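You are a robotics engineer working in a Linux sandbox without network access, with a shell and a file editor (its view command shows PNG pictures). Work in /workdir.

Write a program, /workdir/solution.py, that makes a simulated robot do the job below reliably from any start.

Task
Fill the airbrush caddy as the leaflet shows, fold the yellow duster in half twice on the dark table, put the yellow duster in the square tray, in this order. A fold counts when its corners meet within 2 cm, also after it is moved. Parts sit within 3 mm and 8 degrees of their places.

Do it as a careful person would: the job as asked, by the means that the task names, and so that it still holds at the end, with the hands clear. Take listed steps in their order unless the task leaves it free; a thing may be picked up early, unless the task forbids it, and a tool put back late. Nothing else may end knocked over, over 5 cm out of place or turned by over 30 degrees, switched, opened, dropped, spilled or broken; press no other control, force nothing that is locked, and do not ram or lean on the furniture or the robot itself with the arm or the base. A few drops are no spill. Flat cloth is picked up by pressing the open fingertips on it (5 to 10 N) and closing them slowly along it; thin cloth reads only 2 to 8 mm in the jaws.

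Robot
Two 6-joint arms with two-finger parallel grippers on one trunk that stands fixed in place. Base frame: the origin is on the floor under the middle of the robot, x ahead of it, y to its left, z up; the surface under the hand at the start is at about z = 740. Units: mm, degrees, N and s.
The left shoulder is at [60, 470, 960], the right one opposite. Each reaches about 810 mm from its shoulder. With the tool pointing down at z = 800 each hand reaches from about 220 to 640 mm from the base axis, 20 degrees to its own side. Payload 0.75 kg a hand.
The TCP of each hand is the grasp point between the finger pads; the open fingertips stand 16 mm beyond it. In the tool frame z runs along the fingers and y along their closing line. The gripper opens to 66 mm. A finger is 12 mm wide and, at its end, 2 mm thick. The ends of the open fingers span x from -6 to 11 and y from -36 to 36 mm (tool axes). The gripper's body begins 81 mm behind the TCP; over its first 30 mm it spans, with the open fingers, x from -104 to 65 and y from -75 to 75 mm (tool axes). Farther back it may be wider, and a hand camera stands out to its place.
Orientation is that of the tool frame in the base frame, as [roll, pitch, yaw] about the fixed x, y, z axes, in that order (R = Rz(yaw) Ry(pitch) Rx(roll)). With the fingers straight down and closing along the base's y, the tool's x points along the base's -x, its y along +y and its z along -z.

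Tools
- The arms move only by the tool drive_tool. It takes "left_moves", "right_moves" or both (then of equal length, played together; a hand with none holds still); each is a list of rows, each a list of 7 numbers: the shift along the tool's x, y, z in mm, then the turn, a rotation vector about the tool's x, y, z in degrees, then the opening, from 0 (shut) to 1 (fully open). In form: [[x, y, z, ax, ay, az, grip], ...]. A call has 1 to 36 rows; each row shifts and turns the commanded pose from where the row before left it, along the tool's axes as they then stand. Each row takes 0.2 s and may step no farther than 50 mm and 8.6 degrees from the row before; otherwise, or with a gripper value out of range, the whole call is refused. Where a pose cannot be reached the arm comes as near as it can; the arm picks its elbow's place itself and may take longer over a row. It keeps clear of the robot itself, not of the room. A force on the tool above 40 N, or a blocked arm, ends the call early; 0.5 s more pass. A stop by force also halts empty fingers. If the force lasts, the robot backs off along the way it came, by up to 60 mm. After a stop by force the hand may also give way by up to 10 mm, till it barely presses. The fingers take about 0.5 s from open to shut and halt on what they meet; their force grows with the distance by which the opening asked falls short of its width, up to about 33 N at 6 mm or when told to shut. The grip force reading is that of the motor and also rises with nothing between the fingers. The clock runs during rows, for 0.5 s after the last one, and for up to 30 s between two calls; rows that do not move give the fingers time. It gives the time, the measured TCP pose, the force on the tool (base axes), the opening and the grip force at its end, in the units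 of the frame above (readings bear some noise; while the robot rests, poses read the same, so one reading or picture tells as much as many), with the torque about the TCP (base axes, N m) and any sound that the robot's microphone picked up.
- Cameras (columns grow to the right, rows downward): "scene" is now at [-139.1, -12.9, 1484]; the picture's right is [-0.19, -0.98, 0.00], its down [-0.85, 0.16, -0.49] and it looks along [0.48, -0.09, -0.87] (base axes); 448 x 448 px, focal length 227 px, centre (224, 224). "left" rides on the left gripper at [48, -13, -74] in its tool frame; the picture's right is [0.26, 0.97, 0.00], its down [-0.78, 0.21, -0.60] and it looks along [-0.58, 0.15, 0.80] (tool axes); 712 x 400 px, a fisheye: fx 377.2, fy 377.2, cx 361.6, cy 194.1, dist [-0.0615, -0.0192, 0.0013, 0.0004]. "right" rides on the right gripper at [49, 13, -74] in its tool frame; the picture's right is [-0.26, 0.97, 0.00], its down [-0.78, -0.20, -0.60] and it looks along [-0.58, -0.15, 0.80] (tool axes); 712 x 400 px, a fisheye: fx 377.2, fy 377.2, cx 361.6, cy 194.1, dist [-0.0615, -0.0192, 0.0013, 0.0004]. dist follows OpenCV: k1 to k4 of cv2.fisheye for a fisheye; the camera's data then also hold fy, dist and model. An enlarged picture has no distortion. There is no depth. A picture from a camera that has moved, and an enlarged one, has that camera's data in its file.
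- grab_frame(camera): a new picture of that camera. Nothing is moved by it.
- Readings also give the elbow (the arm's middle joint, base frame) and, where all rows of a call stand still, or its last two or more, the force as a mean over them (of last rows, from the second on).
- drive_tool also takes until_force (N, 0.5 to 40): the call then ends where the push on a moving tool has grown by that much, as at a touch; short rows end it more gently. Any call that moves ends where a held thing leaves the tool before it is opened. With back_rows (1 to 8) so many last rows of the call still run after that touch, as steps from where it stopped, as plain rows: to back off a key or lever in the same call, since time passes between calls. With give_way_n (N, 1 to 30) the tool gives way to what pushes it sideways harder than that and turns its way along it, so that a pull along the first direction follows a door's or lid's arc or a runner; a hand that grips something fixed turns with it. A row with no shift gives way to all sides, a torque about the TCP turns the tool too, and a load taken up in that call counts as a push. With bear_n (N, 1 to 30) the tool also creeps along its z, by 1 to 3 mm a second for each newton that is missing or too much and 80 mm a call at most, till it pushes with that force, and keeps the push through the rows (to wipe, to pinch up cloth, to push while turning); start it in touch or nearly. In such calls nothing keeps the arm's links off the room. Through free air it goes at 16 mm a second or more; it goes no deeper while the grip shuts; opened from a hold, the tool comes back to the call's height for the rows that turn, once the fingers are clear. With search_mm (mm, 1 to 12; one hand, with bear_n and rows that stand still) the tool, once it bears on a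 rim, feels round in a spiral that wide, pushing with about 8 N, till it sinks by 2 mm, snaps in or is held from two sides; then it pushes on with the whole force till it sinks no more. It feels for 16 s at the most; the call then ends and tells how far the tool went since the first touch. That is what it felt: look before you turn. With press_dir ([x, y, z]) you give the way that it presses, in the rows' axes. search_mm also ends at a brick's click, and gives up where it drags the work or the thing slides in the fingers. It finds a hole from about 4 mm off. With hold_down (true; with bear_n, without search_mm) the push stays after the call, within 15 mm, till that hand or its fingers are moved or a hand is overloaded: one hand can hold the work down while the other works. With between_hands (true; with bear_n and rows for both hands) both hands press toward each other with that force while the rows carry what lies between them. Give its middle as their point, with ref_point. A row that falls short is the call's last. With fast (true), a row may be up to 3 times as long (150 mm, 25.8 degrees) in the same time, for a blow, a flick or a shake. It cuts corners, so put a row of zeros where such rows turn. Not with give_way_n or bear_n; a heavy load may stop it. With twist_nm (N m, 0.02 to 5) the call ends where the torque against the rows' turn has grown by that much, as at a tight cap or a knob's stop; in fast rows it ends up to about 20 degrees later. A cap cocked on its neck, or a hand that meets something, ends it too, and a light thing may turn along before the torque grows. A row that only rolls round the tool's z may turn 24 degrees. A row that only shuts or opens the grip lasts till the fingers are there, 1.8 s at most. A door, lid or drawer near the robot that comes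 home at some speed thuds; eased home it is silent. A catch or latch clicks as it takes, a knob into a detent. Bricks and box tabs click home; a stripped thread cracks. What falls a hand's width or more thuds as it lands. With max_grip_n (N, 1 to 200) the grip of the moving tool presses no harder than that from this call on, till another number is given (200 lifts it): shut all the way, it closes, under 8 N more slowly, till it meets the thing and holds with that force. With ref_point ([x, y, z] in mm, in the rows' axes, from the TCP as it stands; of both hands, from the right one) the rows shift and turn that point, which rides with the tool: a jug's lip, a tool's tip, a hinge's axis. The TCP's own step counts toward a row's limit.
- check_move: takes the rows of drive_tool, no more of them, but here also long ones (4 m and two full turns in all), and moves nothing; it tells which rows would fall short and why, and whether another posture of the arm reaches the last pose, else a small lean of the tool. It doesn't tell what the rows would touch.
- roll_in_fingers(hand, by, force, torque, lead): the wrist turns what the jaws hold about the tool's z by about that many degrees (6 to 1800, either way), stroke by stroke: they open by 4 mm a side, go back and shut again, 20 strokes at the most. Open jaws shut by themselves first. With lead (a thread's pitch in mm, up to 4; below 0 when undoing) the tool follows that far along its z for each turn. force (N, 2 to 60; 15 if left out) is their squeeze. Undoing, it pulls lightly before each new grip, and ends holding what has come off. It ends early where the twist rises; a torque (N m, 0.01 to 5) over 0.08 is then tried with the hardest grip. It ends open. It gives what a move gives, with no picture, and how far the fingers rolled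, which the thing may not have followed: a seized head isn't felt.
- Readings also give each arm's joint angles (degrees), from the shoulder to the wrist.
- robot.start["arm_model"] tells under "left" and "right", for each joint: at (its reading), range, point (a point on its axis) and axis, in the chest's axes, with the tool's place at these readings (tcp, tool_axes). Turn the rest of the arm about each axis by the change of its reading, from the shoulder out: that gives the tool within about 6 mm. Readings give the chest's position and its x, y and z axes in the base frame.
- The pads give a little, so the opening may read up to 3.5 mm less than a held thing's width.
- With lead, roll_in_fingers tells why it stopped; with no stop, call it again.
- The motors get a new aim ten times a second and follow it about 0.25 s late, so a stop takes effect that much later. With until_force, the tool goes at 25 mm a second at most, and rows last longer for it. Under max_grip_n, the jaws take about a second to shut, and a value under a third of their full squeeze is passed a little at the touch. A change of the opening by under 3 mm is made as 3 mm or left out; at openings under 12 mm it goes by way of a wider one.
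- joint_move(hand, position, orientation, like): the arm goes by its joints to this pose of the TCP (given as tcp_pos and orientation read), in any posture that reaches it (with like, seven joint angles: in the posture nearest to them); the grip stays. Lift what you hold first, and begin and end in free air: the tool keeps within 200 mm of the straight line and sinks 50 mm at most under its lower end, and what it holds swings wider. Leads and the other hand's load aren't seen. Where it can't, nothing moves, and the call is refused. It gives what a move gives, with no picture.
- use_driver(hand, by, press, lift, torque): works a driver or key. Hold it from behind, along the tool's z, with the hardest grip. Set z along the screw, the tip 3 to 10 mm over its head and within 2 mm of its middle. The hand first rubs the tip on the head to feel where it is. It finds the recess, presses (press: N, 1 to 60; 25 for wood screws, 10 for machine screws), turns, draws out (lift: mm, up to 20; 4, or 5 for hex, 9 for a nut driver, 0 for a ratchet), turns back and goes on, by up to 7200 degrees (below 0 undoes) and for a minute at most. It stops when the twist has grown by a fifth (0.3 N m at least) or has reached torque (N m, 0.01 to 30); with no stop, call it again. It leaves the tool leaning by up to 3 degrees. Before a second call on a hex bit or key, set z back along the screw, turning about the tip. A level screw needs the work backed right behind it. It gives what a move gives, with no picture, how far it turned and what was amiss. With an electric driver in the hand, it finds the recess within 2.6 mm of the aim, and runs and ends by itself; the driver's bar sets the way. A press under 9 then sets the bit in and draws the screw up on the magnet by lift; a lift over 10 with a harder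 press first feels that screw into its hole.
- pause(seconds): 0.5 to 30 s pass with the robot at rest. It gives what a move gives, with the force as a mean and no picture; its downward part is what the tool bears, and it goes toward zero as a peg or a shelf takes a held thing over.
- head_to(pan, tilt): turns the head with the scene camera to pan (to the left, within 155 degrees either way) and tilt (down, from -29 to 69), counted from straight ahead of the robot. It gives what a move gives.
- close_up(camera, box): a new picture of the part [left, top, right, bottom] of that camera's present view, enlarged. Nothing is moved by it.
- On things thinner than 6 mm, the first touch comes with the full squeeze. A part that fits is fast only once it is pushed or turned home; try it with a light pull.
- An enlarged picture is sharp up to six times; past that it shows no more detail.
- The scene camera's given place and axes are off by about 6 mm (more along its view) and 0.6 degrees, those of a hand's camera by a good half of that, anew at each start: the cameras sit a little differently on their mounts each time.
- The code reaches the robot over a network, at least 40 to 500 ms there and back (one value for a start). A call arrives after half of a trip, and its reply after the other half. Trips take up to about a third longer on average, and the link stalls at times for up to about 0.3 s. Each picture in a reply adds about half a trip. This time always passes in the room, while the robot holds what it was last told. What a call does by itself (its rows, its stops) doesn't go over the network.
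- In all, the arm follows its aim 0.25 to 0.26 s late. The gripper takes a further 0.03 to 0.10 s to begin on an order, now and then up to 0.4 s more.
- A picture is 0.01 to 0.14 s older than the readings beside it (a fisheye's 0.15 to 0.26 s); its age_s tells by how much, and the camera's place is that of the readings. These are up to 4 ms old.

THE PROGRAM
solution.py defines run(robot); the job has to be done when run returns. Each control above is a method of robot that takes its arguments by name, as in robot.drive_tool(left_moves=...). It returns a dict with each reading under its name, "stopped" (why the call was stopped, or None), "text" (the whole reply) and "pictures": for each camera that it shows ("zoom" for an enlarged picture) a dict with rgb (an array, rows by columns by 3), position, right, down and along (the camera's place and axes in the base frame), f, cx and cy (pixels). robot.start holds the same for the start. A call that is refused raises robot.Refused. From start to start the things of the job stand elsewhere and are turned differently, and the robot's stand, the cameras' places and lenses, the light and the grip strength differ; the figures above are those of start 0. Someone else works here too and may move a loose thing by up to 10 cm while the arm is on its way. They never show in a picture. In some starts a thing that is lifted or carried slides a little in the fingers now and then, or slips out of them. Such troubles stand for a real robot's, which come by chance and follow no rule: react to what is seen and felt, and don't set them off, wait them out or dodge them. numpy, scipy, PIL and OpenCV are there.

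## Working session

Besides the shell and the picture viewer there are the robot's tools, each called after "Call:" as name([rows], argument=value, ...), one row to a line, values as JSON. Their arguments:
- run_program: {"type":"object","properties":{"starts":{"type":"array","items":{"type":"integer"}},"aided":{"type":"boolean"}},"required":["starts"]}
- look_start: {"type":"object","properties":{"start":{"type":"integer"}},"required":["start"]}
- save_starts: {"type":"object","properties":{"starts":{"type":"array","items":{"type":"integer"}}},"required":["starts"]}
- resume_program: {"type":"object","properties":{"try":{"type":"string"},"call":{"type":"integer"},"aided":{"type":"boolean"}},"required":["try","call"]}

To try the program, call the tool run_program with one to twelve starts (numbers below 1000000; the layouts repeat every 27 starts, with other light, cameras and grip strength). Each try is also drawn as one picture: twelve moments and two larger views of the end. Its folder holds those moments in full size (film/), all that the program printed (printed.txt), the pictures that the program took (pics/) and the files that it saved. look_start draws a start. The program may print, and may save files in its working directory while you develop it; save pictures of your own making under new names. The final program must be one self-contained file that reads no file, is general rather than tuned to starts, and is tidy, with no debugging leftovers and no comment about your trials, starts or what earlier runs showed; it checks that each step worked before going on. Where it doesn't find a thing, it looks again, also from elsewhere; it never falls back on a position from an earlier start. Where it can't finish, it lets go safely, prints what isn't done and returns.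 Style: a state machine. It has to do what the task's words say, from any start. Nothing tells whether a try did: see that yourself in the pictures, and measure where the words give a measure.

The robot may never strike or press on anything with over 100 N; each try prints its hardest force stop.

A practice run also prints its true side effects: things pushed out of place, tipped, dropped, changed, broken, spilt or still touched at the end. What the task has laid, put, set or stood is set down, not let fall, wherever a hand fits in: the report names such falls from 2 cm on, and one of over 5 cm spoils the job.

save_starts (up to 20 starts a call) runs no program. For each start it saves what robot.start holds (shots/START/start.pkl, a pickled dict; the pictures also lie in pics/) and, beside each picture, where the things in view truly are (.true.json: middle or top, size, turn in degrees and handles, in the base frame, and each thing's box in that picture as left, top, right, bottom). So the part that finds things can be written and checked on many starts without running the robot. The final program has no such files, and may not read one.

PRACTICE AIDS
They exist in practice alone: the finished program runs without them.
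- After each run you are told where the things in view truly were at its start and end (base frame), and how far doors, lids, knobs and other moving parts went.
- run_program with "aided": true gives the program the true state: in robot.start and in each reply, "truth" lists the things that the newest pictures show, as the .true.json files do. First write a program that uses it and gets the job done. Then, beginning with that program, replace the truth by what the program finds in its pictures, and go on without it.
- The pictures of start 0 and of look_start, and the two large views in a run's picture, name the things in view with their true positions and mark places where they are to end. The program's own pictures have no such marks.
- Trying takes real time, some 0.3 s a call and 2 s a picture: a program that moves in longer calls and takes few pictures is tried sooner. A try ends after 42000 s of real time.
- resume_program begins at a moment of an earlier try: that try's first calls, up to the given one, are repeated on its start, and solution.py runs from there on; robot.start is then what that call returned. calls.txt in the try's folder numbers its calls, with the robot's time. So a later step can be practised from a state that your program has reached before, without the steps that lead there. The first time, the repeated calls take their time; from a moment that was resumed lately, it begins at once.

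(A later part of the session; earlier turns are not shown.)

Call:
run_program(starts=[1381,1413,1443,1463,1522,1547,1582,1658,3030,3038,3039,3047], aided=true)

```text
start 1381: the program ran to its end; ended at 699 s after 324 calls; force stops 0; side effects: none; picture: runs/026_start1381/film.png
truly, at the start (base frame, mm): airbrush middle [317.0, 230.0, 756.0], turned -90.0 degrees; red paint bottle middle [498.0, 13.0, 772.0], turned -20.0 degrees; yellow paint bottle middle [405.0, 8.0, 772.0], turned 119.0 degrees; blue paint bottle middle [423.0, 69.0, 772.0], turned 170.0 degrees; green paint bottle middle [265.0, 248.0, 771.0], turned -6.0 degrees; cleaner bottle middle [322.0, 115.0, 784.0], turned 62.0 degrees; large colour cup middle [412.0, 200.0, 765.0], turned 35.0 degrees; small colour cup middle [266.0, 77.0, 753.0], turned 106.0 degrees; moisture trap middle [327.0, 406.0, 762.0], turned -132.0 degrees; brass hose coupler middle [356.0, 4.0, 756.0], turned 89.0 degrees; nozzle pot middle [404.0, 150.0, 764.0], turned -168.0 degrees; needle oil bottle middle [458.0, 404.0, 761.0], turned -77.0 degrees; yellow duster middle [422.0, -74.0, 741.0], its own corners [[555.0, -210.0, 741.0], [559.0, 50.0, 741.0], [296.0, 57.0, 741.0], [292.0, -203.0, 741.0]], 100% lying open; dark table top [500.0, -50.0, 740.0], turned -90.0 degrees; square tray top [421.0, -345.0, 744.0], turned 90.0 degrees; airbrush project board middle [461.0, 240.0, 745.0], turned -90.0 degrees
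truly, at the end (base frame, mm): airbrush middle [317.0, 230.0, 756.0], turned -90.0 degrees; red paint bottle middle [602.0, 283.0, 790.0], turned 10.0 degrees; yellow paint bottle middle [600.0, 236.0, 790.0], turned 160.0 degrees; blue paint bottle middle [602.0, 189.0, 790.0], turned -150.0 degrees; green paint bottle middle [265.0, 248.0, 771.0], turned -6.0 degrees; cleaner bottle middle [322.0, 115.0, 784.0], turned 62.0 degrees; large colour cup middle [412.0, 200.0, 765.0], turned 35.0 degrees; small colour cup middle [556.0, 296.0, 772.0], turned 147.0 degrees; moisture trap middle [327.0, 406.0, 762.0], turned -132.0 degrees; brass hose coupler middle [556.0, 215.0, 774.0], turned 104.0 degrees; nozzle pot middle [404.0, 150.0, 764.0], turned -168.0 degrees; needle oil bottle middle [458.0, 404.0, 761.0], turned -77.0 degrees; yellow duster middle [426.0, -77.0, 746.0], its own corners [[475.0, -14.0, 741.0], [476.0, -12.0, 757.0], [489.0, -6.0, 754.0], [471.0, -14.0, 743.0]], 28% lying open; dark table top [500.0, -50.0, 740.0], turned -90.0 degrees; square tray top [421.0, -345.0, 744.0], turned 90.0 degrees; square tray middle [421.0, -345.0, 751.0], turned -90.0 degrees
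Not done: the airbrush is not in the caddy; the moisture trap is not in the caddy; the small colour cup is not in the caddy; the large colour cup is not in the caddy; the needle oil bottle is not in the caddy; the nozzle pot is not in the caddy; the brass hose coupler is not in the caddy; the cleaner bottle is not in the caddy; the green paint bottle is not in the caddy; the blue paint bottle is not in the caddy; the yellow paint bottle is not in the caddy; the red paint bottle is not in the caddy

start 1413: the program ran to its end; ended at 496 s after 271 calls; force stops 2, the hardest at 47 N; side effects: none; picture: runs/026_start1413/film.png
truly, at the start (base frame, mm): airbrush middle [367.0, 280.0, 756.0], turned -90.0 degrees; red paint bottle middle [457.0, 20.0, 772.0], turned -84.0 degrees; yellow paint bottle middle [348.0, 454.0, 771.0], turned 22.0 degrees; blue paint bottle middle [578.0, 48.0, 772.0], turned 101.0 degrees; green paint bottle middle [343.0, 403.0, 781.0], turned -169.0 degrees; cleaner bottle middle [441.0, 305.0, 784.0], turned 92.0 degrees; large colour cup middle [458.0, 417.0, 765.0], turned -55.0 degrees; small colour cup middle [389.0, 62.0, 754.0], turned -71.0 degrees; moisture trap middle [430.0, 216.0, 772.0], turned 159.0 degrees; nozzle pot middle [439.0, 364.0, 764.0], turned -116.0 degrees; yellow duster middle [472.0, -24.0, 741.0], its own corners [[605.0, -160.0, 741.0], [609.0, 100.0, 741.0], [346.0, 107.0, 741.0], [342.0, -153.0, 741.0]], 100% lying open; dark table top [550.0, 0.0, 740.0], turned -90.0 degrees; square tray top [471.0, -295.0, 744.0], turned 90.0 degrees; airbrush project board middle [511.0, 290.0, 745.0], turned -90.0 degrees; airbrush caddy middle [602.0, 290.0, 760.0], turned -90.0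 degrees; square tray middle [471.0, -295.0, 751.0], turned -90.0 degrees
truly, at the end (base frame, mm): airbrush middle [367.0, 280.0, 756.0], turned -90.0 degrees; red paint bottle middle [652.0, 332.0, 790.0], turned -44.0 degrees; yellow paint bottle middle [348.0, 454.0, 771.0], turned 22.0 degrees; blue paint bottle middle [652.0, 238.0, 790.0], turned 62.0 degrees; green paint bottle middle [343.0, 403.0, 781.0], turned -169.0 degrees; cleaner bottle middle [441.0, 305.0, 784.0], turned 92.0 degrees; large colour cup middle [458.0, 417.0, 765.0], turned -55.0 degrees; small colour cup middle [606.0, 345.0, 772.0], turned -29.0 degrees; moisture trap middle [430.0, 216.0, 772.0], turned 159.0 degrees; nozzle pot middle [439.0, 364.0, 764.0], turned -116.0 degrees; yellow duster middle [414.0, -99.0, 747.0], its own corners [[471.0, -33.0, 741.0], [456.0, -44.0, 763.0], [482.0, -86.0, 742.0], [467.0, -65.0, 744.0]], 25% lying open; dark table top [550.0, 0.0, 740.0], turned -90.0 degrees; square tray top [471.0, -295.0, 744.0], turned 90.0 degrees; square tray middle [471.0, -295.0, 751.0], turned -90.0 degrees; airbrush project board middle [511.0, 290.0, 745.0], turned -90.0 degrees
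Not done: the airbrush is not in the caddy; the moisture trap is not in the caddy; the small colour cup is not in the caddy; the large colour cup is not in the caddy; the needle oil bottle is not in the caddy; the nozzle pot is not in the caddy; the brass hose coupler is not in the caddy; the cleaner bottle is not in the caddy; the green paint bottle is not in the caddy; the blue paint bottle is not in the caddy; the yellow paint bottle is not in the caddy; the red paint bottle is not in the caddy

start 1443: the program ran to its end; ended at 436 s after 270 calls; force stops 1, the hardest at 51 N; side effects: none; picture: runs/026_start1443/film.png
truly, at the start (base frame, mm): airbrush middle [317.0, 280.0, 756.0], turned -90.0 degrees; red paint bottle middle [391.0, 379.0, 781.0], turned 141.0 degrees; yellow paint bottle middle [347.0, 387.0, 781.0], turned -83.0 degrees; blue paint bottle middle [443.0, 371.0, 781.0], turned -36.0 degrees; green paint bottle middle [380.0, 314.0, 781.0], turned -179.0 degrees; cleaner bottle middle [317.0, 162.0, 784.0], turned -107.0 degrees; large colour cup middle [392.0, 258.0, 765.0], turned 36.0 degrees; small colour cup middle [474.0, 15.0, 754.0], turned -45.0 degrees; moisture trap middle [485.0, 67.0, 763.0], turned 167.0 degrees; brass hose coupler middle [261.0, 223.0, 755.0], turned -148.0 degrees; nozzle pot middle [349.0, 429.0, 764.0], turned -155.0 degrees; needle oil bottle middle [527.0, 453.0, 761.0], turned -162.0 degrees; yellow duster middle [422.0, -24.0, 741.0], its own corners [[555.0, -160.0, 741.0], [559.0, 100.0, 741.0], [296.0, 107.0, 741.0], [292.0, -153.0, 741.0]], 100% lying open; dark table top [500.0, 0.0, 740.0], turned -90.0 degrees; square tray top [421.0, -295.0, 744.0], turned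 90.0 degrees; airbrush project board middle [461.0, 290.0, 745.0], turned -90.0 degrees
truly, at the end (base frame, mm): airbrush middle [317.0, 280.0, 756.0], turned -90.0 degrees; red paint bottle middle [391.0, 379.0, 781.0], turned 141.0 degrees; yellow paint bottle middle [347.0, 387.0, 781.0], turned -83.0 degrees; blue paint bottle middle [443.0, 371.0, 781.0], turned -36.0 degrees; green paint bottle middle [380.0, 314.0, 781.0], turned -179.0 degrees; cleaner bottle middle [316.0, 162.0, 784.0], turned -107.0 degrees; large colour cup middle [392.0, 258.0, 765.0], turned 36.0 degrees; small colour cup middle [555.0, 345.0, 772.0], turned 8.0 degrees; moisture trap middle [556.0, 305.0, 781.0], turned -171.0 degrees; brass hose coupler middle [261.0, 223.0, 755.0], turned -148.0 degrees; nozzle pot middle [349.0, 429.0, 764.0], turned -155.0 degrees; needle oil bottle middle [527.0, 453.0, 761.0], turned -162.0 degrees; yellow duster middle [428.0, -46.0, 746.0], its own corners [[507.0, -3.0, 741.0], [479.0, 13.0, 754.0], [496.0, 7.0, 757.0], [490.0, 12.0, 746.0]], 28% lying open; dark table top [500.0, 0.0, 740.0], turned -90.0 degrees; square tray top [421.0, -295.0, 744.0], turned 90.0 degrees; square tray middle [421.0, -295.0, 751.0], turned -90.0 degrees
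Not done: the airbrush is not in the caddy; the moisture trap is not in the caddy; the small colour cup is not in the caddy; the large colour cup is not in the caddy; the needle oil bottle is not in the caddy; the nozzle pot is not in the caddy; the brass hose coupler is not in the caddy; the cleaner bottle is not in the caddy; the green paint bottle is not in the caddy; the blue paint bottle is not in the caddy; the yellow paint bottle is not in the caddy; the red paint bottle is not in the caddy

start 1463: the program ran to its end; ended at 535 s after 330 calls; force stops 4, the hardest at 49 N; side effects: none; picture: runs/026_start1463/film.png
truly, at the start (base frame, mm): airbrush middle [417.0, 280.0, 756.0], turned -90.0 degrees; red paint bottle middle [481.0, 232.0, 781.0], turned -90.0 degrees; yellow paint bottle middle [514.0, 471.0, 752.0], turned 0.0 degrees; blue paint bottle middle [514.0, 158.0, 781.0], turned -157.0 degrees; green paint bottle middle [533.0, 372.0, 781.0], turned -19.0 degrees; cleaner bottle middle [528.0, 244.0, 784.0], turned -23.0 degrees; large colour cup middle [417.0, 156.0, 765.0], turned 58.0 degrees; small colour cup middle [508.0, 62.0, 754.0], turned 93.0 degrees; moisture trap middle [519.0, -6.0, 763.0], turned -55.0 degrees; brass hose coupler middle [418.0, 435.0, 765.0], turned 90.0 degrees; nozzle pot middle [366.0, 432.0, 754.0], turned 104.0 degrees; needle oil bottle middle [353.0, 299.0, 761.0], turned 44.0 degrees; yellow duster middle [522.0, -23.0, 741.0], its own corners [[655.0, -160.0, 741.0], [659.0, 101.0, 741.0], [396.0, 108.0, 741.0], [392.0, -153.0, 741.0]], 100% lying open; dark table top [599.0, 0.0, 740.0], turned -90.0 degrees; square tray top [521.0, -295.0, 744.0], turned 90.0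 degrees; airbrush project board middle [561.0, 290.0, 745.0], turned -90.0 degrees
truly, at the end (base frame, mm): airbrush middle [417.0, 280.0, 756.0], turned -90.0 degrees; red paint bottle middle [481.0, 232.0, 781.0], turned -90.0 degrees; yellow paint bottle middle [514.0, 471.0, 752.0], turned 0.0 degrees; blue paint bottle middle [514.0, 158.0, 781.0], turned -157.0 degrees; green paint bottle middle [533.0, 372.0, 781.0], turned -19.0 degrees; cleaner bottle middle [528.0, 244.0, 784.0], turned -23.0 degrees; large colour cup middle [417.0, 156.0, 765.0], turned 58.0 degrees; small colour cup middle [655.0, 346.0, 772.0], turned 93.0 degrees; moisture trap middle [655.0, 305.0, 781.0], turned 15.0 degrees; brass hose coupler middle [418.0, 435.0, 765.0], turned 90.0 degrees; nozzle pot middle [366.0, 432.0, 754.0], turned 104.0 degrees; needle oil bottle middle [353.0, 299.0, 761.0], turned 44.0 degrees; yellow duster middle [450.0, -95.0, 742.0], its own corners [[583.0, -35.0, 741.0], [333.0, -59.0, 723.0], [322.0, -45.0, 737.0], [572.0, -26.0, 753.0]], 55% lying open; dark table top [599.0, 0.0, 740.0], turned -90.0 degrees; square tray top [521.0, -295.0, 744.0], turned 90.0 degrees; square tray middle [521.0, -295.0, 751.0], turned -90.0 degrees
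Not done: the move was stopped: stopped in row 4 (right hand): the force on the tool passed its limit at 49 N (the readings are from after the stop); the commanded pose is now the measured one; the airbrush is not in the caddy; the moisture trap is not in the caddy; the small colour cup is not in the caddy; the large colour cup is not in the caddy; the needle oil bottle is not in the caddy; the nozzle pot is not in the caddy; the brass hose coupler is not in the caddy; the cleaner bottle is not in the caddy; the green paint bottle is not in the caddy; the blue paint bottle is not in the caddy; the yellow paint bottle is not in the caddy; the red paint bottle is not in the caddy

start 1522: the program ran to its end; ended at 426 s after 244 calls; force stops 0; side effects: none; picture: runs/026_start1522/film.png
truly, at the start (base frame, mm): airbrush middle [382.0, 193.0, 756.0], turned -118.0 degrees; red paint bottle middle [507.0, 251.0, 781.0], turned 44.0 degrees; yellow paint bottle middle [602.0, 337.0, 781.0], turned -176.0 degrees; blue paint bottle middle [496.0, 127.0, 781.0], turned 51.0 degrees; green paint bottle middle [395.0, 87.0, 781.0], turned 95.0 degrees; cleaner bottle middle [460.0, 47.0, 784.0], turned 172.0 degrees; large colour cup middle [542.0, 115.0, 765.0], turned -14.0 degrees; small colour cup middle [454.0, -10.0, 755.0], turned -6.0 degrees; moisture trap middle [529.0, 201.0, 772.0], turned 10.0 degrees; brass hose coupler middle [488.0, -34.0, 756.0], turned 163.0 degrees; nozzle pot middle [610.0, 24.0, 754.0], turned -1.0 degrees; needle oil bottle middle [410.0, 329.0, 771.0], turned 127.0 degrees; yellow duster middle [522.0, -124.0, 741.0], its own corners [[655.0, -260.0, 741.0], [659.0, 0.0, 741.0], [396.0, 7.0,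 741.0], [392.0, -253.0, 741.0]], 100% lying open; dark table top [600.0, -100.0, 740.0], turned -90.0 degrees; square tray top [521.0, -395.0, 744.0], turned 90.0 degrees; airbrush project board middle [561.0, 190.0, 745.0], turned -90.0 degrees
truly, at the end (base frame, mm): airbrush middle [382.0, 193.0, 756.0], turned -118.0 degrees; red paint bottle middle [507.0, 251.0, 781.0], turned 44.0 degrees; yellow paint bottle middle [602.0, 337.0, 781.0], turned -176.0 degrees; blue paint bottle middle [496.0, 127.0, 781.0], turned 51.0 degrees; green paint bottle middle [395.0, 87.0, 781.0], turned 95.0 degrees; cleaner bottle middle [701.0, 284.0, 793.0], turned 143.0 degrees; large colour cup middle [542.0, 115.0, 765.0], turned -14.0 degrees; small colour cup middle [672.0, -20.0, 749.0], turned -11.0 degrees; moisture trap middle [529.0, 201.0, 772.0], turned 10.0 degrees; nozzle pot middle [656.0, 127.0, 773.0], turned -1.0 degrees; needle oil bottle middle [410.0, 329.0, 771.0], turned 127.0 degrees; yellow duster middle [472.0, -89.0, 746.0], its own corners [[525.0, -21.0, 741.0], [518.0, -38.0, 752.0], [541.0, -42.0, 749.0], [520.0, -60.0, 744.0]], 26% lying open; dark table top [600.0, -100.0, 740.0], turned -90.0 degrees; square tray top [521.0, -395.0, 744.0], turned 90.0 degrees; square tray middle [521.0, -395.0, 751.0], turned -90.0 degrees
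Not done: the airbrush is not in the caddy; the moisture trap is not in the caddy; the small colour cup is not in the caddy; the large colour cup is not in the caddy; the needle oil bottle is not in the caddy; the nozzle pot is not in the caddy; the brass hose coupler is not in the caddy; the cleaner bottle is not in the caddy; the green paint bottle is not in the caddy; the blue paint bottle is not in the caddy; the yellow paint bottle is not in the caddy; the red paint bottle is not in the caddy

start 1547: the program ran to its end; ended at 393 s after 238 calls; force stops 0; side effects: none; picture: runs/026_start1547/film.png
truly, at the start (base frame, mm): airbrush middle [375.0, 287.0, 749.0], turned -106.0 degrees; red paint bottle middle [473.0, 459.0, 781.0], turned 117.0 degrees; yellow paint bottle middle [490.0, 392.0, 781.0], turned 104.0 degrees; blue paint bottle middle [367.0, 432.0, 771.0], turned -125.0 degrees; green paint bottle middle [496.0, 218.0, 781.0], turned 61.0 degrees; cleaner bottle middle [451.0, 128.0, 775.0], turned -111.0 degrees; large colour cup middle [608.0, 507.0, 759.0], turned 78.0 degrees; small colour cup middle [548.0, 417.0, 763.0], turned -55.0 degrees; moisture trap middle [571.0, 116.0, 763.0], turned 170.0 degrees; brass hose coupler middle [413.0, 400.0, 765.0], turned 34.0 degrees; nozzle pot middle [562.0, 165.0, 755.0], turned 131.0 degrees; needle oil bottle middle [395.0, 485.0, 771.0], turned -95.0 degrees; yellow duster middle [522.0, 27.0, 741.0], its own corners [[655.0, -110.0, 741.0], [659.0, 151.0, 741.0], [396.0, 158.0, 741.0], [392.0, -103.0, 741.0]], 100% lying open; dark table top [599.0, 50.0, 740.0], turned -90.0 degrees; square tray top [521.0, -245.0, 744.0], turned 90.0 degrees; airbrush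 project board middle [561.0, 340.0, 745.0], turned -90.0 degrees
truly, at the end (base frame, mm): airbrush middle [375.0, 287.0, 749.0], turned -106.0 degrees; red paint bottle middle [473.0, 459.0, 781.0], turned 117.0 degrees; yellow paint bottle middle [490.0, 392.0, 781.0], turned 104.0 degrees; blue paint bottle middle [367.0, 432.0, 771.0], turned -125.0 degrees; green paint bottle middle [496.0, 218.0, 781.0], turned 61.0 degrees; cleaner bottle middle [700.0, 434.0, 793.0], turned -60.0 degrees; large colour cup middle [608.0, 507.0, 759.0], turned 78.0 degrees; small colour cup middle [548.0, 417.0, 763.0], turned -55.0 degrees; moisture trap middle [655.0, 355.0, 781.0], turned -160.0 degrees; brass hose coupler middle [413.0, 400.0, 765.0], turned 34.0 degrees; nozzle pot middle [656.0, 278.0, 773.0], turned 122.0 degrees; needle oil bottle middle [395.0, 485.0, 771.0], turned -95.0 degrees; yellow duster middle [469.0, -29.0, 748.0], its own corners [[526.0, 36.0, 741.0], [520.0, 24.0, 758.0], [531.0, 16.0, 745.0], [517.0, -12.0, 744.0]], 25% lying open; dark table top [599.0, 50.0, 740.0], turned -90.0 degrees; square tray top [521.0, -245.0, 744.0], turned 90.0 degrees; airbrush project board middle [561.0, 340.0, 745.0], turned -90.0 degrees
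Not done: the airbrush is not in the caddy; the moisture trap is not in the caddy; the small colour cup is not in the caddy; the large colour cup is not in the caddy; the needle oil bottle is not in the caddy; the nozzle pot is not in the caddy; the brass hose coupler is not in the caddy; the cleaner bottle is not in the caddy; the green paint bottle is not in the caddy; the blue paint bottle is not in the caddy; the yellow paint bottle is not in the caddy; the red paint bottle is not in the caddy

start 1582: the program ran to its end; ended at 458 s after 237 calls; force stops 0; side effects: none; picture: runs/026_start1582/film.png
truly, at the start (base frame, mm): airbrush middle [367.0, 180.0, 756.0], turned -90.0 degrees; red paint bottle middle [464.0, 151.0, 781.0], turned 56.0 degrees; yellow paint bottle middle [417.0, 138.0, 781.0], turned 158.0 degrees; blue paint bottle middle [484.0, 235.0, 781.0], turned -47.0 degrees; green paint bottle middle [324.0, -27.0, 771.0], turned -138.0 degrees; cleaner bottle middle [439.0, -41.0, 775.0], turned 8.0 degrees; large colour cup middle [359.0, 323.0, 765.0], turned 8.0 degrees; small colour cup middle [427.0, 87.0, 763.0], turned -70.0 degrees; moisture trap middle [458.0, -88.0, 763.0], turned -7.0 degrees; brass hose coupler middle [474.0, 354.0, 755.0], turned 0.0 degrees; nozzle pot middle [462.0, 294.0, 764.0], turned 111.0 degrees; needle oil bottle middle [313.0, 296.0, 761.0], turned -19.0 degrees; yellow duster middle [476.0, -144.0, 741.0], its own corners [[611.0, -278.0, 741.0], [611.0, -18.0, 741.0], [349.0, -14.0, 741.0], [348.0, -274.0, 741.0]], 100% lying open; dark table top [550.0, -100.0, 740.0], turned -90.0 degrees; square tray top [471.0, -395.0, 744.0], turned 90.0 degrees; caddy leaflet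 middle [702.0, -197.0, 885.0], turned -88.0 degrees
truly, at the end (base frame, mm): airbrush middle [367.0, 180.0, 756.0], turned -90.0 degrees; red paint bottle middle [464.0, 151.0, 781.0], turned 56.0 degrees; yellow paint bottle middle [417.0, 138.0, 781.0], turned 158.0 degrees; blue paint bottle middle [484.0, 235.0, 781.0], turned -47.0 degrees; green paint bottle middle [652.0, 92.0, 790.0], turned -37.0 degrees; cleaner bottle middle [652.0, 284.0, 793.0], turned 38.0 degrees; large colour cup middle [359.0, 323.0, 765.0], turned 8.0 degrees; small colour cup middle [427.0, 87.0, 763.0], turned -70.0 degrees; moisture trap middle [606.0, 205.0, 781.0], turned 100.0 degrees; nozzle pot middle [462.0, 294.0, 764.0], turned 111.0 degrees; needle oil bottle middle [313.0, 296.0, 761.0], turned -19.0 degrees; yellow duster middle [427.0, -100.0, 745.0], its own corners [[494.0, -44.0, 741.0], [476.0, -39.0, 754.0], [484.0, -32.0, 751.0], [487.0, -35.0, 748.0]], 28% lying open; dark table top [550.0, -100.0, 740.0], turned -90.0 degrees; square tray top [471.0, -395.0, 744.0], turned 90.0 degrees; square tray middle [471.0, -395.0, 751.0], turned -90.0 degrees
Not done: the airbrush is not in the caddy; the moisture trap is not in the caddy; the small colour cup is not in the caddy; the large colour cup is not in the caddy; the needle oil bottle is not in the caddy; the nozzle pot is not in the caddy; the brass hose coupler is not in the caddy; the cleaner bottle is not in the caddy; the green paint bottle is not in the caddy; the blue paint bottle is not in the caddy; the yellow paint bottle is not in the caddy; the red paint bottle is not in the caddy

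start 1658: the program ran to its end; ended at 705 s after 359 calls; force stops 3, the hardest at 52 N; side effects: none; picture: runs/026_start1658/film.png
truly, at the start (base frame, mm): airbrush middle [417.0, 280.0, 756.0], turned -90.0 degrees; red paint bottle middle [481.0, 341.0, 781.0], turned -172.0 degrees; yellow paint bottle middle [540.0, 427.0, 781.0], turned -89.0 degrees; blue paint bottle middle [514.0, 163.0, 781.0], turned -106.0 degrees; green paint bottle middle [473.0, 277.0, 781.0], turned 43.0 degrees; cleaner bottle middle [402.0, 422.0, 784.0], turned -4.0 degrees; large colour cup middle [415.0, 141.0, 765.0], turned 93.0 degrees; small colour cup middle [359.0, 381.0, 748.0], turned -90.0 degrees; moisture trap middle [545.0, 377.0, 772.0], turned 58.0 degrees; brass hose coupler middle [589.0, 28.0, 756.0], turned -141.0 degrees; nozzle pot middle [364.0, 314.0, 754.0], turned 160.0 degrees; needle oil bottle middle [553.0, 79.0, 762.0], turned -44.0 degrees; yellow duster middle [522.0, -23.0, 741.0], its own corners [[655.0, -160.0, 741.0], [659.0, 101.0, 741.0], [396.0, 108.0, 741.0], [392.0, -153.0, 741.0]], 100% lying open; dark table top [599.0, 0.0, 740.0], turned -90.0 degrees; square tray top [521.0, -295.0, 744.0], turned 90.0 degrees; square tray middle [521.0, -295.0, 751.0], turned -90.0 degrees
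truly, at the end (base frame, mm): airbrush middle [417.0, 280.0, 756.0], turned -90.0 degrees; red paint bottle middle [481.0, 341.0, 781.0], turned -172.0 degrees; yellow paint bottle middle [540.0, 427.0, 781.0], turned -89.0 degrees; blue paint bottle middle [514.0, 163.0, 781.0], turned -106.0 degrees; green paint bottle middle [473.0, 277.0, 781.0], turned 43.0 degrees; cleaner bottle middle [402.0, 422.0, 784.0], turned -4.0 degrees; large colour cup middle [656.0, 387.0, 774.0], turned 124.0 degrees; small colour cup middle [359.0, 381.0, 748.0], turned -90.0 degrees; moisture trap middle [545.0, 377.0, 772.0], turned 58.0 degrees; brass hose coupler middle [657.0, 265.0, 774.0], turned -118.0 degrees; nozzle pot middle [364.0, 314.0, 754.0], turned 160.0 degrees; needle oil bottle middle [656.0, 187.0, 780.0], turned -55.0 degrees; yellow duster middle [428.0, -98.0, 738.0], its own corners [[557.0, -30.0, 741.0], [346.0, -51.0, 691.0], [344.0, -51.0, 693.0], [546.0, -28.0, 753.0]], 48% lying open; dark table top [599.0, 0.0, 740.0], turned -90.0 degrees; square tray top [521.0, -295.0, 744.0], turned 90.0 degrees; square tray middle [521.0, -295.0, 751.0], turned -90.0 degrees
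Not done: the duster is not in the fingers; the airbrush is not in the caddy; the moisture trap is not in the caddy; the small colour cup is not in the caddy; the large colour cup is not in the caddy; the needle oil bottle is not in the caddy; the nozzle pot is not in the caddy; the brass hose coupler is not in the caddy; the cleaner bottle is not in the caddy; the green paint bottle is not in the caddy; the blue paint bottle is not in the caddy; the yellow paint bottle is not in the caddy; the red paint bottle is not in the caddy

start 3030: the program ran to its end; ended at 730 s after 407 calls; force stops 0; side effects: none; picture: runs/026_start3030/film.png
truly, at the start (base frame, mm): airbrush middle [293.0, 366.0, 761.0], turned 73.0 degrees; red paint bottle middle [468.0, 473.0, 752.0], turned -178.0 degrees; yellow paint bottle middle [521.0, 456.0, 771.0], turned 176.0 degrees; blue paint bottle middle [302.0, 251.0, 781.0], turned -114.0 degrees; green paint bottle middle [545.0, 77.0, 773.0], turned 147.0 degrees; cleaner bottle middle [433.0, 314.0, 784.0], turned -84.0 degrees; large colour cup middle [316.0, 142.0, 765.0], turned 34.0 degrees; small colour cup middle [380.0, 417.0, 763.0], turned 47.0 degrees; moisture trap middle [420.0, 482.0, 750.0], turned -2.0 degrees; brass hose coupler middle [350.0, 211.0, 765.0], turned -103.0 degrees; nozzle pot middle [394.0, 57.0, 755.0], turned -60.0 degrees; needle oil bottle middle [421.0, -42.0, 762.0], turned 143.0 degrees; yellow duster middle [422.0, -23.0, 741.0], its own corners [[555.0, -160.0, 741.0], [559.0, 101.0, 741.0], [296.0, 108.0, 741.0], [292.0, -153.0, 741.0]], 100% lying open; dark table top [499.0, 0.0, 740.0], turned -90.0 degrees; square tray top [421.0, -295.0, 744.0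], turned 90.0 degrees; airbrush project board middle [461.0, 290.0, 745.0], turned -90.0 degrees
truly, at the end (base frame, mm): airbrush middle [500.0, 291.0, 765.0], turned -90.0 degrees; red paint bottle middle [602.0, 332.0, 790.0], turned 55.0 degrees; yellow paint bottle middle [600.0, 287.0, 790.0], turned 130.0 degrees; blue paint bottle middle [602.0, 239.0, 790.0], turned -94.0 degrees; green paint bottle middle [601.0, 192.0, 790.0], turned 177.0 degrees; cleaner bottle middle [602.0, 383.0, 793.0], turned -84.0 degrees; large colour cup middle [555.0, 387.0, 774.0], turned 73.0 degrees; small colour cup middle [556.0, 346.0, 772.0], turned -3.0 degrees; moisture trap middle [556.0, 305.0, 781.0], turned 127.0 degrees; brass hose coupler middle [556.0, 266.0, 774.0], turned -114.0 degrees; nozzle pot middle [556.0, 227.0, 773.0], turned -80.0 degrees; needle oil bottle middle [555.0, 189.0, 780.0], turned -168.0 degrees; yellow duster middle [422.0, -23.0, 741.0], its own corners [[555.0, -160.0, 741.0], [559.0, 101.0, 741.0], [296.0, 108.0, 741.0], [292.0, -153.0, 741.0]], 100% lying open; dark table top [499.0, 0.0, 740.0], turned -90.0 degrees; square tray top [421.0, -295.0, 744.0], turned 90.0 degrees; square tray middle [421.0, -295.0, 751.0], turned -90.0 degrees

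start 3038: the program ran to its end; ended at 607 s after 335 calls; force stops 0; side effects: none; picture: runs/026_start3038/film.png
truly, at the start (base frame, mm): airbrush middle [298.0, 142.0, 756.0], turned -70.0 degrees; red paint bottle middle [325.0, 249.0, 781.0], turned 1.0 degrees; yellow paint bottle middle [391.0, 252.0, 781.0], turned -156.0 degrees; blue paint bottle middle [459.0, -16.0, 772.0], turned 64.0 degrees; green paint bottle middle [267.0, 399.0, 771.0], turned 64.0 degrees; cleaner bottle middle [293.0, 465.0, 774.0], turned 166.0 degrees; large colour cup middle [399.0, 326.0, 765.0], turned 127.0 degrees; small colour cup middle [510.0, 22.0, 754.0], turned -69.0 degrees; moisture trap middle [505.0, 64.0, 763.0], turned -29.0 degrees; brass hose coupler middle [321.0, 343.0, 765.0], turned -13.0 degrees; nozzle pot middle [265.0, 297.0, 750.0], turned 92.0 degrees; needle oil bottle middle [384.0, 439.0, 771.0], turned 89.0 degrees; yellow duster middle [422.0, -23.0, 741.0], its own corners [[555.0, -160.0, 741.0], [559.0, 101.0, 741.0], [296.0, 108.0, 741.0], [292.0, -153.0, 741.0]], 100% lying open; dark table top [499.0, 0.0, 740.0], turned -90.0 degrees; square tray top [421.0, -295.0, 744.0], turned 90.0 degrees; airbrush project board middle [461.0, 290.0, 745.0], turned -90.0 degrees
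truly, at the end (base frame, mm): airbrush middle [500.0, 290.0, 765.0], turned -90.0 degrees; red paint bottle middle [600.0, 333.0, 790.0], turned 1.0 degrees; yellow paint bottle middle [601.0, 287.0, 790.0], turned -147.0 degrees; blue paint bottle middle [601.0, 240.0, 790.0], turned 94.0 degrees; green paint bottle middle [602.0, 192.0, 790.0], turned -176.0 degrees; cleaner bottle middle [602.0, 384.0, 793.0], turned 135.0 degrees; large colour cup middle [556.0, 388.0, 774.0], turned 146.0 degrees; brass hose coupler middle [555.0, 266.0, 774.0], turned -25.0 degrees; nozzle pot middle [555.0, 229.0, 773.0], turned 109.0 degrees; needle oil bottle middle [554.0, 189.0, 780.0], turned 89.0 degrees; yellow duster middle [422.0, -24.0, 741.0], its own corners [[555.0, -160.0, 741.0], [559.0, 100.0, 741.0], [296.0, 108.0, 741.0], [292.0, -153.0, 741.0]], 100% lying open; dark table top [499.0, 0.0, 740.0], turned -90.0 degrees; square tray top [421.0, -295.0, 744.0], turned 90.0 degrees; square tray middle [421.0, -295.0, 751.0], turned -90.0 degrees; airbrush project board middle [461.0, 290.0, 745.0], turned -90.0 degrees

start 3039: the program ran to its end; ended at 797 s after 359 calls; force stops 0; side effects: none; picture: runs/026_start3039/film.png
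truly, at the start (base frame, mm): airbrush middle [504.0, 329.0, 746.0], turned 164.0 degrees; red paint bottle middle [355.0, 157.0, 781.0], turned -171.0 degrees; yellow paint bottle middle [431.0, 256.0, 781.0], turned -90.0 degrees; blue paint bottle middle [464.0, 66.0, 781.0], turned 166.0 degrees; green paint bottle middle [530.0, -72.0, 772.0], turned -84.0 degrees; cleaner bottle middle [357.0, 247.0, 784.0], turned 27.0 degrees; large colour cup middle [317.0, 25.0, 753.0], turned 91.0 degrees; small colour cup middle [405.0, 169.0, 763.0], turned 62.0 degrees; moisture trap middle [387.0, 6.0, 772.0], turned -70.0 degrees; brass hose coupler middle [329.0, 310.0, 755.0], turned 66.0 degrees; nozzle pot middle [442.0, -69.0, 755.0], turned 51.0 degrees; needle oil bottle middle [481.0, -79.0, 762.0], turned -17.0 degrees; yellow duster middle [472.0, -174.0, 741.0], its own corners [[605.0, -310.0, 741.0], [609.0, -50.0, 741.0], [346.0, -43.0, 741.0], [342.0, -303.0, 741.0]], 100% lying open; dark table top [550.0, -150.0, 740.0], turned -90.0 degrees; square tray top [471.0, -445.0, 744.0], turned 90.0 degrees; airbrush project board middle [511.0, 140.0, 745.0], turned -90.0 degrees
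truly, at the end (base frame, mm): airbrush middle [552.0, 141.0, 765.0], turned -89.0 degrees; red paint bottle middle [652.0, 183.0, 790.0], turned 37.0 degrees; yellow paint bottle middle [652.0, 135.0, 790.0], turned 60.0 degrees; blue paint bottle middle [652.0, 88.0, 790.0], turned -115.0 degrees; cleaner bottle middle [651.0, 234.0, 793.0], turned 56.0 degrees; large colour cup middle [605.0, 238.0, 774.0], turned -171.0 degrees; small colour cup middle [605.0, 195.0, 772.0], turned 51.0 degrees; moisture trap middle [606.0, 155.0, 781.0], turned -30.0 degrees; brass hose coupler middle [606.0, 116.0, 774.0], turned -108.0 degrees; yellow duster middle [472.0, -174.0, 741.0], its own corners [[605.0, -310.0, 741.0], [609.0, -50.0, 741.0], [346.0, -43.0, 741.0], [342.0, -303.0, 741.0]], 100% lying open; dark table top [550.0, -150.0, 740.0], turned -90.0 degrees; square tray top [471.0, -445.0, 744.0], turned 90.0 degrees; square tray middle [471.0, -445.0, 751.0], turned -90.0 degrees

start 3047: the program ran to its end; ended at 705 s after 373 calls; force stops 0; side effects: none; picture: runs/026_start3047/film.png
truly, at the start (base frame, mm): airbrush middle [317.0, 180.0, 756.0], turned -90.0 degrees; red paint bottle middle [365.0, -13.0, 772.0], turned -128.0 degrees; yellow paint bottle middle [270.0, 295.0, 771.0], turned -51.0 degrees; blue paint bottle middle [387.0, 103.0, 781.0], turned 137.0 degrees; green paint bottle middle [356.0, 374.0, 752.0], turned 178.0 degrees; cleaner bottle middle [376.0, 286.0, 784.0], turned -169.0 degrees; large colour cup middle [500.0, 2.0, 754.0], turned -176.0 degrees; small colour cup middle [433.0, 192.0, 763.0], turned 153.0 degrees; moisture trap middle [355.0, 57.0, 772.0], turned 80.0 degrees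; brass hose coupler middle [270.0, 338.0, 755.0], turned 123.0 degrees; nozzle pot middle [454.0, 249.0, 764.0], turned -111.0 degrees; needle oil bottle middle [264.0, 115.0, 761.0], turned -151.0 degrees; yellow duster middle [422.0, -123.0, 741.0], its own corners [[555.0, -260.0, 741.0], [559.0, 1.0, 741.0], [296.0, 8.0, 741.0], [292.0, -253.0, 741.0]], 100% lying open; dark table top [500.0, -100.0, 740.0], turned -90.0 degrees; square tray top [421.0, -395.0, 744.0], turned 90.0 degrees; caddy leaflet middle [640.0, -220.0, 885.0], turned -91.0 degrees
truly, at the end (base frame, mm): airbrush middle [501.0, 190.0, 765.0], turned -90.0 degrees; red paint bottle middle [601.0, 232.0, 790.0], turned -58.0 degrees; yellow paint bottle middle [601.0, 187.0, 790.0], turned -50.0 degrees; blue paint bottle middle [600.0, 140.0, 790.0], turned 158.0 degrees; green paint bottle middle [601.0, 91.0, 790.0], turned -15.0 degrees; cleaner bottle middle [601.0, 284.0, 793.0], turned -159.0 degrees; small colour cup middle [554.0, 246.0, 772.0], turned 124.0 degrees; moisture trap middle [555.0, 206.0, 781.0], turned 100.0 degrees; brass hose coupler middle [555.0, 167.0, 774.0], turned 163.0 degrees; nozzle pot middle [554.0, 128.0, 773.0], turned -110.0 degrees; needle oil bottle middle [554.0, 89.0, 780.0], turned -81.0 degrees; yellow duster middle [422.0, -123.0, 741.0], its own corners [[555.0, -260.0, 741.0], [559.0, 1.0, 741.0], [296.0, 8.0, 741.0], [292.0, -253.0, 741.0]], 100% lying open; dark table top [500.0, -100.0, 740.0], turned -90.0 degrees; square tray top [421.0, -395.0, 744.0], turned 90.0 degrees; square tray middle [421.0, -395.0, 751.0], turned -90.0 degrees
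```

```bash
cd /workdir/dev; cat an10.py; python an10.py 026 'half|quarter|1 laid|2 laid|2 opened|2 held|2 taken|2 smoothed' rise push drop 2>&1 | cut -c1-220
```

```text
from an9 import *
for d in runs(sys.argv[1]):
    R=recs(d)
    if not R: print(d,'none'); continue
    P=R[0]['P']; L=open(d+'/notes.txt').read().split('\n')
    print('==',d.split('start')[1],*[f'{k}={P[k]}' for k in sys.argv[3].split(',') if k],[l.split('] ',1)[1][8:60] for l in L if 'TROUBLE' in l or 'CRASH' in l])
    for r in R:
        c=r['c']
        if c is None or not re.match(sys.argv[2],r['tag']): continue
        if r['tag'][0] in '1h': print('  ',r['tag'].ljust(11),'bot y',v(c[[1,0],1]),'near',v(c[2]-c[1]),'far',v(c[3]-c[0]),'tipz',v(r['tips'][:,2]-740),np.round(r['jaws'],1).tolist() if max(r['jaws'])<20 else '')
        else: print('  ',r['tag'].ljust(11),v(c[0]),*[v(c[k]-c[0]) for k in(3,2,1)],'ALL',round(np.linalg.norm(c[:,None]-c,axis=-1).max()),np.round(r['jaws'],1).tolist() if min(r['jaws'])<20 else '')
== 1381 rise=((0, 0), (1.2, 0), (2, 5), (0, 0), (6, 0)) ['fold_again the duster is not in the fingers', 'fold_again a pose is out of reach']
   1 laid      bot y (-45,-28) near (3,-34,13) far (-1,-35,18) tipz (13,16) [2.4, 2.4]
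   half        bot y (-45,-28) near (1,-4,12) far (-5,-7,14) tipz (298,299) 
   2 held      (536,-24,741) (-5,-8,14) (-232,-23,26) (-228,-25,18) ALL 235 [7.3, 0.0]
   half        bot y (-43,-24) near (-3,-1,3) far (-5,-8,14) tipz (296,292) 
   half        bot y (-44,-25) near (-2,-2,4) far (-5,-7,14) tipz (295,293) 
   2 held      (526,-21,741) (-4,-8,14) (-229,-21,14) (-227,-24,17) ALL 230 [3.1, 2.8]
   2 taken     (516,-17,741) (-4,-8,14) (-223,-23,48) (-221,-26,51) ALL 229 [3.1, 2.8]
   2 taken     (516,-17,741) (-4,-8,14) (-222,-23,49) (-220,-27,52) ALL 229 [3.1, 2.8]
   2 laid      (477,-13,741) (-6,0,9) (-29,4,17) (-27,1,20) ALL 34 [3.1, 2.8]
   2 opened    (477,-13,741) (-4,0,2) (13,8,13) (-13,-2,20) ALL 29 
   2 smoothed  (479,-14,741) (-4,0,2) (14,8,13) (1,2,16) ALL 23 [0.0, 0.0]
   quarter     (479,-14,741) (-4,0,2) (14,8,13) (1,2,16) ALL 23 
== 1413 rise=((0, 0), (1.2, 0), (3, 4.5), (0, 0), (6, 0)) ['fold_again a pose is out of reach']
   1 laid      bot y (-20,-15) near (9,-48,2) far (0,-35,17) tipz (11,15) [1.7, 2.4]
   half        bot y (-20,-14) near (3,-46,3) far (-4,-32,4) tipz (302,302) 
   half        bot y (-20,-14) near (3,-45,3) far (-4,-32,4) tipz (298,294) 
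   2 held      (541,-8,741) (-2,-31,4) (-242,-69,20) (-211,-14,14) ALL 252 [2.7, 3.4]
   2 taken     (532,-13,741) (-3,-31,4) (-232,-64,62) (-206,-9,48) ALL 249 [2.7, 3.4]
   2 taken     (532,-13,741) (-3,-31,4) (-232,-64,62) (-206,-9,48) ALL 249 [2.7, 3.4]
   2 laid      (473,-23,741) (-6,-31,6) (-35,-62,40) (-37,-8,15) ALL 82 [2.7, 3.4]
   2 opened    (472,-24,741) (-4,-31,4) (11,-52,1) (-20,-14,22) ALL 53 
   2 smoothed  (474,-25,741) (-4,-32,3) (11,-53,1) (-15,-11,22) ALL 54 [0.0, 0.0]
   quarter     (474,-25,741) (-4,-32,3) (11,-53,1) (-15,-11,22) ALL 54 
== 1443 rise=((0, 0), (1.2, 0), (3, 6.5), (0, 0), (6, 0)) ['fold_again a pose is out of reach']
   1 laid      bot y (-27,-18) near (2,-33,15) far (-1,-34,16) tipz (16,14) [2.2, 2.2]
   half        bot y (-25,-16) near (-1,-8,12) far (-7,-5,12) tipz (300,302) 
   half        bot y (-23,-16) near (0,-8,11) far (-7,-5,12) tipz (296,295) 
   2 held      (551,-10,741) (-20,6,12) (-241,-15,17) (-243,-14,22) ALL 244 [2.2, 1.6]
   2 taken     (539,-7,741) (-20,6,12) (-233,-18,50) (-233,-17,55) ALL 240 [2.2, 1.6]
   2 taken     (539,-7,741) (-20,6,12) (-232,-17,50) (-233,-16,55) ALL 240 [2.2, 1.6]
   2 laid      (511,-10,741) (-18,15,6) (-38,13,16) (-38,14,21) ALL 46 [2.2, 1.6]
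   2 opened    (510,-9,741) (-17,14,6) (-18,10,18) (-28,16,13) ALL 35 
   2 smoothed  (511,-9,741) (-17,15,5) (-11,10,16) (-28,16,13) ALL 35 [0.0, 0.0]
   quarter     (511,-9,741) (-17,15,5) (-11,10,16) (-28,16,13) ALL 35 
== 1463 rise=((0, 0), (1.2, 0), (4, 6), (0, 0), (6, 0)) ['fold_again only one layer is in the fingers', 'fold_again only one layer is in the fingers', 'fold_again only one layer is in the fingers', 'fold_again only one l
   1 laid      bot y (-43,-27) near (2,-29,12) far (-4,-44,19) tipz (12,16) [2.2, 2.3]
   half        bot y (-41,-28) near (2,5,12) far (-7,5,14) tipz (298,303) 
   2 held      (630,-27,741) (-11,7,13) (-245,-6,24) (-258,-18,0) ALL 259 [1.7, 1.6]
   2 taken     (615,-34,741) (-10,7,13) (-229,3,55) (-258,-20,3) ALL 259 [1.6, 1.6]
   2 taken     (615,-34,741) (-10,7,13) (-229,3,55) (-258,-20,3) ALL 259 [1.6, 1.6]
   2 opened    (616,-34,741) (-10,6,13) (-260,-3,10) (-257,-16,0) ALL 260 
   half        bot y (-50,-34) near (-3,13,10) far (-10,6,13) tipz (299,296) 
   2 held      (623,-33,741) (-10,7,13) (-242,-5,25) (-254,-20,0) ALL 255 [1.7, 1.6]
   2 taken     (616,-30,741) (-10,7,13) (-235,-6,55) (-255,-31,1) ALL 257 [1.7, 1.6]
   2 taken     (616,-30,741) (-10,7,13) (-235,-6,55) (-255,-31,1) ALL 257 [1.7, 1.6]
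   2 opened    (616,-30,741) (-10,7,13) (-257,-12,16) (-255,-30,0) ALL 258 
   half        bot y (-60,-30) near (-2,18,16) far (-10,7,13) tipz (300,297) 
   2 held      (616,-27,741) (-10,6,13) (-234,-11,25) (-253,-40,0) ALL 256 [1.8, 2.5]
   2 taken     (608,-27,741) (-10,6,13) (-228,-10,59) (-252,-58,0) ALL 259 [1.8, 2.5]
   2 taken     (608,-27,741) (-10,6,13) (-228,-10,59) (-252,-58,1) ALL 259 [1.8, 2.5]
   2 opened    (609,-28,741) (-10,6,13) (-258,-16,15) (-256,-42,0) ALL 259 
   half        bot y (-70,-28) near (-2,26,15) far (-10,6,13) tipz (298,297) 
   2 held      (610,-26,741) (-10,6,13) (-240,-12,29) (-255,-41,1) ALL 258 [2.0, 7.7]
   2 taken     (594,-25,741) (-10,6,13) (-229,-11,58) (-248,-66,0) ALL 257 [1.8, 2.5]
   2 taken     (594,-25,741) (-10,6,13) (-229,-11,59) (-248,-66,0) ALL 257 [1.8, 2.5]
   2 opened    (593,-25,741) (-9,6,13) (-260,-22,10) (-252,-50,0) ALL 261 
   half        bot y (-75,-25) near (-8,28,10) far (-9,6,13) tipz (300,297) 
== 1522 rise=((0, 0), (1.2, 0), (3, 4.5), (0, 0), (6, 0)) []
   1 laid      bot y (-44,-29) near (1,-28,12) far (-5,-41,26) tipz (15,23) [2.1, 1.8]
   half        bot y (-42,-28) near (0,-9,13) far (-14,-51,3) tipz (300,302) 
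   2 held      (619,-10,741) (-9,-53,4) (-230,-47,22) (-228,-41,21) ALL 236 [5.2, 2.1]
   2 taken     (607,-9,741) (-9,-48,4) (-219,-46,52) (-218,-40,50) ALL 230 [5.2, 2.1]
   2 taken     (607,-9,741) (-9,-48,4) (-219,-46,52) (-218,-40,51) ALL 230 [5.2, 2.1]
   2 laid      (528,-22,741) (-5,-39,6) (-30,-20,25) (-29,-15,23) ALL 44 [4.9, 2.1]
   2 opened    (528,-23,741) (-4,-39,3) (17,-21,7) (-5,-17,12) ALL 39 
   2 smoothed  (529,-23,741) (-5,-39,3) (16,-21,8) (-7,-17,11) ALL 39 [0.0, 0.0]
   quarter     (529,-23,741) (-5,-39,3) (16,-21,8) (-7,-17,11) ALL 39 
== 1547 rise=((0, 0), (1.2, 0), (3, 6.5), (0, 0), (6, 0)) []
   1 laid      bot y (0,13) near (1,-32,17) far (-4,-42,29) tipz (18,25) [2.2, 2.0]
   half        bot y (1,13) near (1,-15,12) far (-9,-48,5) tipz (301,298) 
   2 held      (623,29,741) (-7,-50,5) (-234,-42,29) (-231,-34,13) ALL 240 [7.0, 2.4]
   2 taken     (612,33,741) (-8,-52,5) (-224,-43,61) (-223,-40,41) ALL 236 [6.8, 2.2]
   2 taken     (612,33,741) (-8,-52,5) (-224,-43,61) (-223,-40,41) ALL 236 [6.8, 2.2]
   2 laid      (531,35,741) (-9,-48,6) (-31,-16,32) (-34,-17,14) ALL 49 [7.0, 2.2]
   2 opened    (531,35,741) (-9,-49,3) (-4,-18,24) (-26,-23,36) ALL 50 
   2 smoothed  (532,34,741) (-9,-48,3) (5,-20,4) (-6,-12,17) ALL 49 [0.0, 0.0]
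   quarter     (532,34,741) (-9,-48,3) (5,-20,4) (-6,-12,17) ALL 49 
== 1582 rise=((0, 0), (1.2, 0), (4, 6), (0, 0), (6, 0)) []
   1 laid      bot y (-42,-33) near (2,-29,17) far (-3,-39,21) tipz (17,19) [2.2, 2.2]
   half        bot y (-41,-33) near (3,3,13) far (-8,-2,13) tipz (299,299) 
   2 held      (595,-31,741) (-8,-2,13) (-241,-4,25) (-247,-12,19) ALL 248 [2.0, 1.9]
   2 taken     (585,-31,741) (-8,-1,13) (-230,-1,53) (-236,-10,50) ALL 241 [2.0, 1.8]
   2 taken     (585,-31,741) (-8,-1,13) (-230,-1,53) (-236,-10,51) ALL 242 [2.0, 1.8]
   2 laid      (500,-36,741) (-8,6,11) (-23,9,23) (-30,-1,23) ALL 38 [2.0, 1.8]
   2 opened    (500,-36,741) (-8,5,11) (-13,8,21) (-18,0,16) ALL 26 
   2 smoothed  (502,-38,741) (-7,9,7) (-10,12,10) (-18,5,13) ALL 23 [0.0, 0.0]
   quarter     (502,-38,741) (-7,9,7) (-10,12,10) (-18,5,13) ALL 23 
== 1658 rise=((0, 0), (1.2, 0), (3, 6.5), (0, 0), (6, 0)) ['fold_again only one layer is in the fingers', 'fold_again the move was stopped: stopped in row 4 (r', 'fold_again only one layer is in the fingers', 'fold_again
   1 laid      bot y (-38,-27) near (4,-34,18) far (-3,-35,24) tipz (19,20) [2.4, 2.8]
   half        bot y (-38,-28) near (1,-6,11) far (-4,-5,12) tipz (300,301) 
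   2 held      (611,-22,741) (-9,-2,12) (-241,-20,12) (-257,-22,0) ALL 258 [1.8, 1.8]
   2 taken     (592,-16,741) (-9,-1,12) (-230,-23,44) (-257,-35,0) ALL 259 [1.8, 1.8]
   2 taken     (592,-16,741) (-9,-1,12) (-229,-23,44) (-257,-35,0) ALL 259 [1.8, 1.8]
   2 opened    (591,-16,741) (-9,-1,12) (-260,-29,-1) (-256,-31,0) ALL 262 
   half        bot y (-47,-16) near (-4,2,-1) far (-9,-1,12) tipz (300,295) 
   half        bot y (-51,-27) near (1,-5,1) far (-12,2,12) tipz (297,295) 
   2 held      (556,-31,741) (-11,3,11) (-225,-21,-1) (-243,-28,-28) ALL 246 [2.2, 4.3]
   2 taken     (545,-28,741) (-12,2,12) (-214,-22,32) (-237,-67,-19) ALL 247 [2.2, 4.3]
   2 taken     (545,-28,741) (-12,2,12) (-213,-22,33) (-237,-67,-19) ALL 247 [2.2, 4.3]
   2 opened    (545,-28,741) (-12,2,12) (-212,-31,-45) (-210,-27,-47) ALL 219 
   half        bot y (-55,-28) near (-2,-4,2) far (-12,2,12) tipz (297,296) 
   2 held      (543,-30,741) (-11,2,12) (-213,-21,-48) (-211,-21,-50) ALL 219 [0.0, 0.0]
   half        bot y (-51,-30) near (-2,0,2) far (-11,2,12) tipz (295,294) 
   2 held      (543,-30,741) (-11,2,12) (-213,-21,-48) (-211,-21,-50) ALL 219 [0.0, 0.0]
/workdir/runs/026_start3030 none
/workdir/runs/026_start3038 none
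/workdir/runs/026_start3039 none
/workdir/runs/026_start3047 none
```

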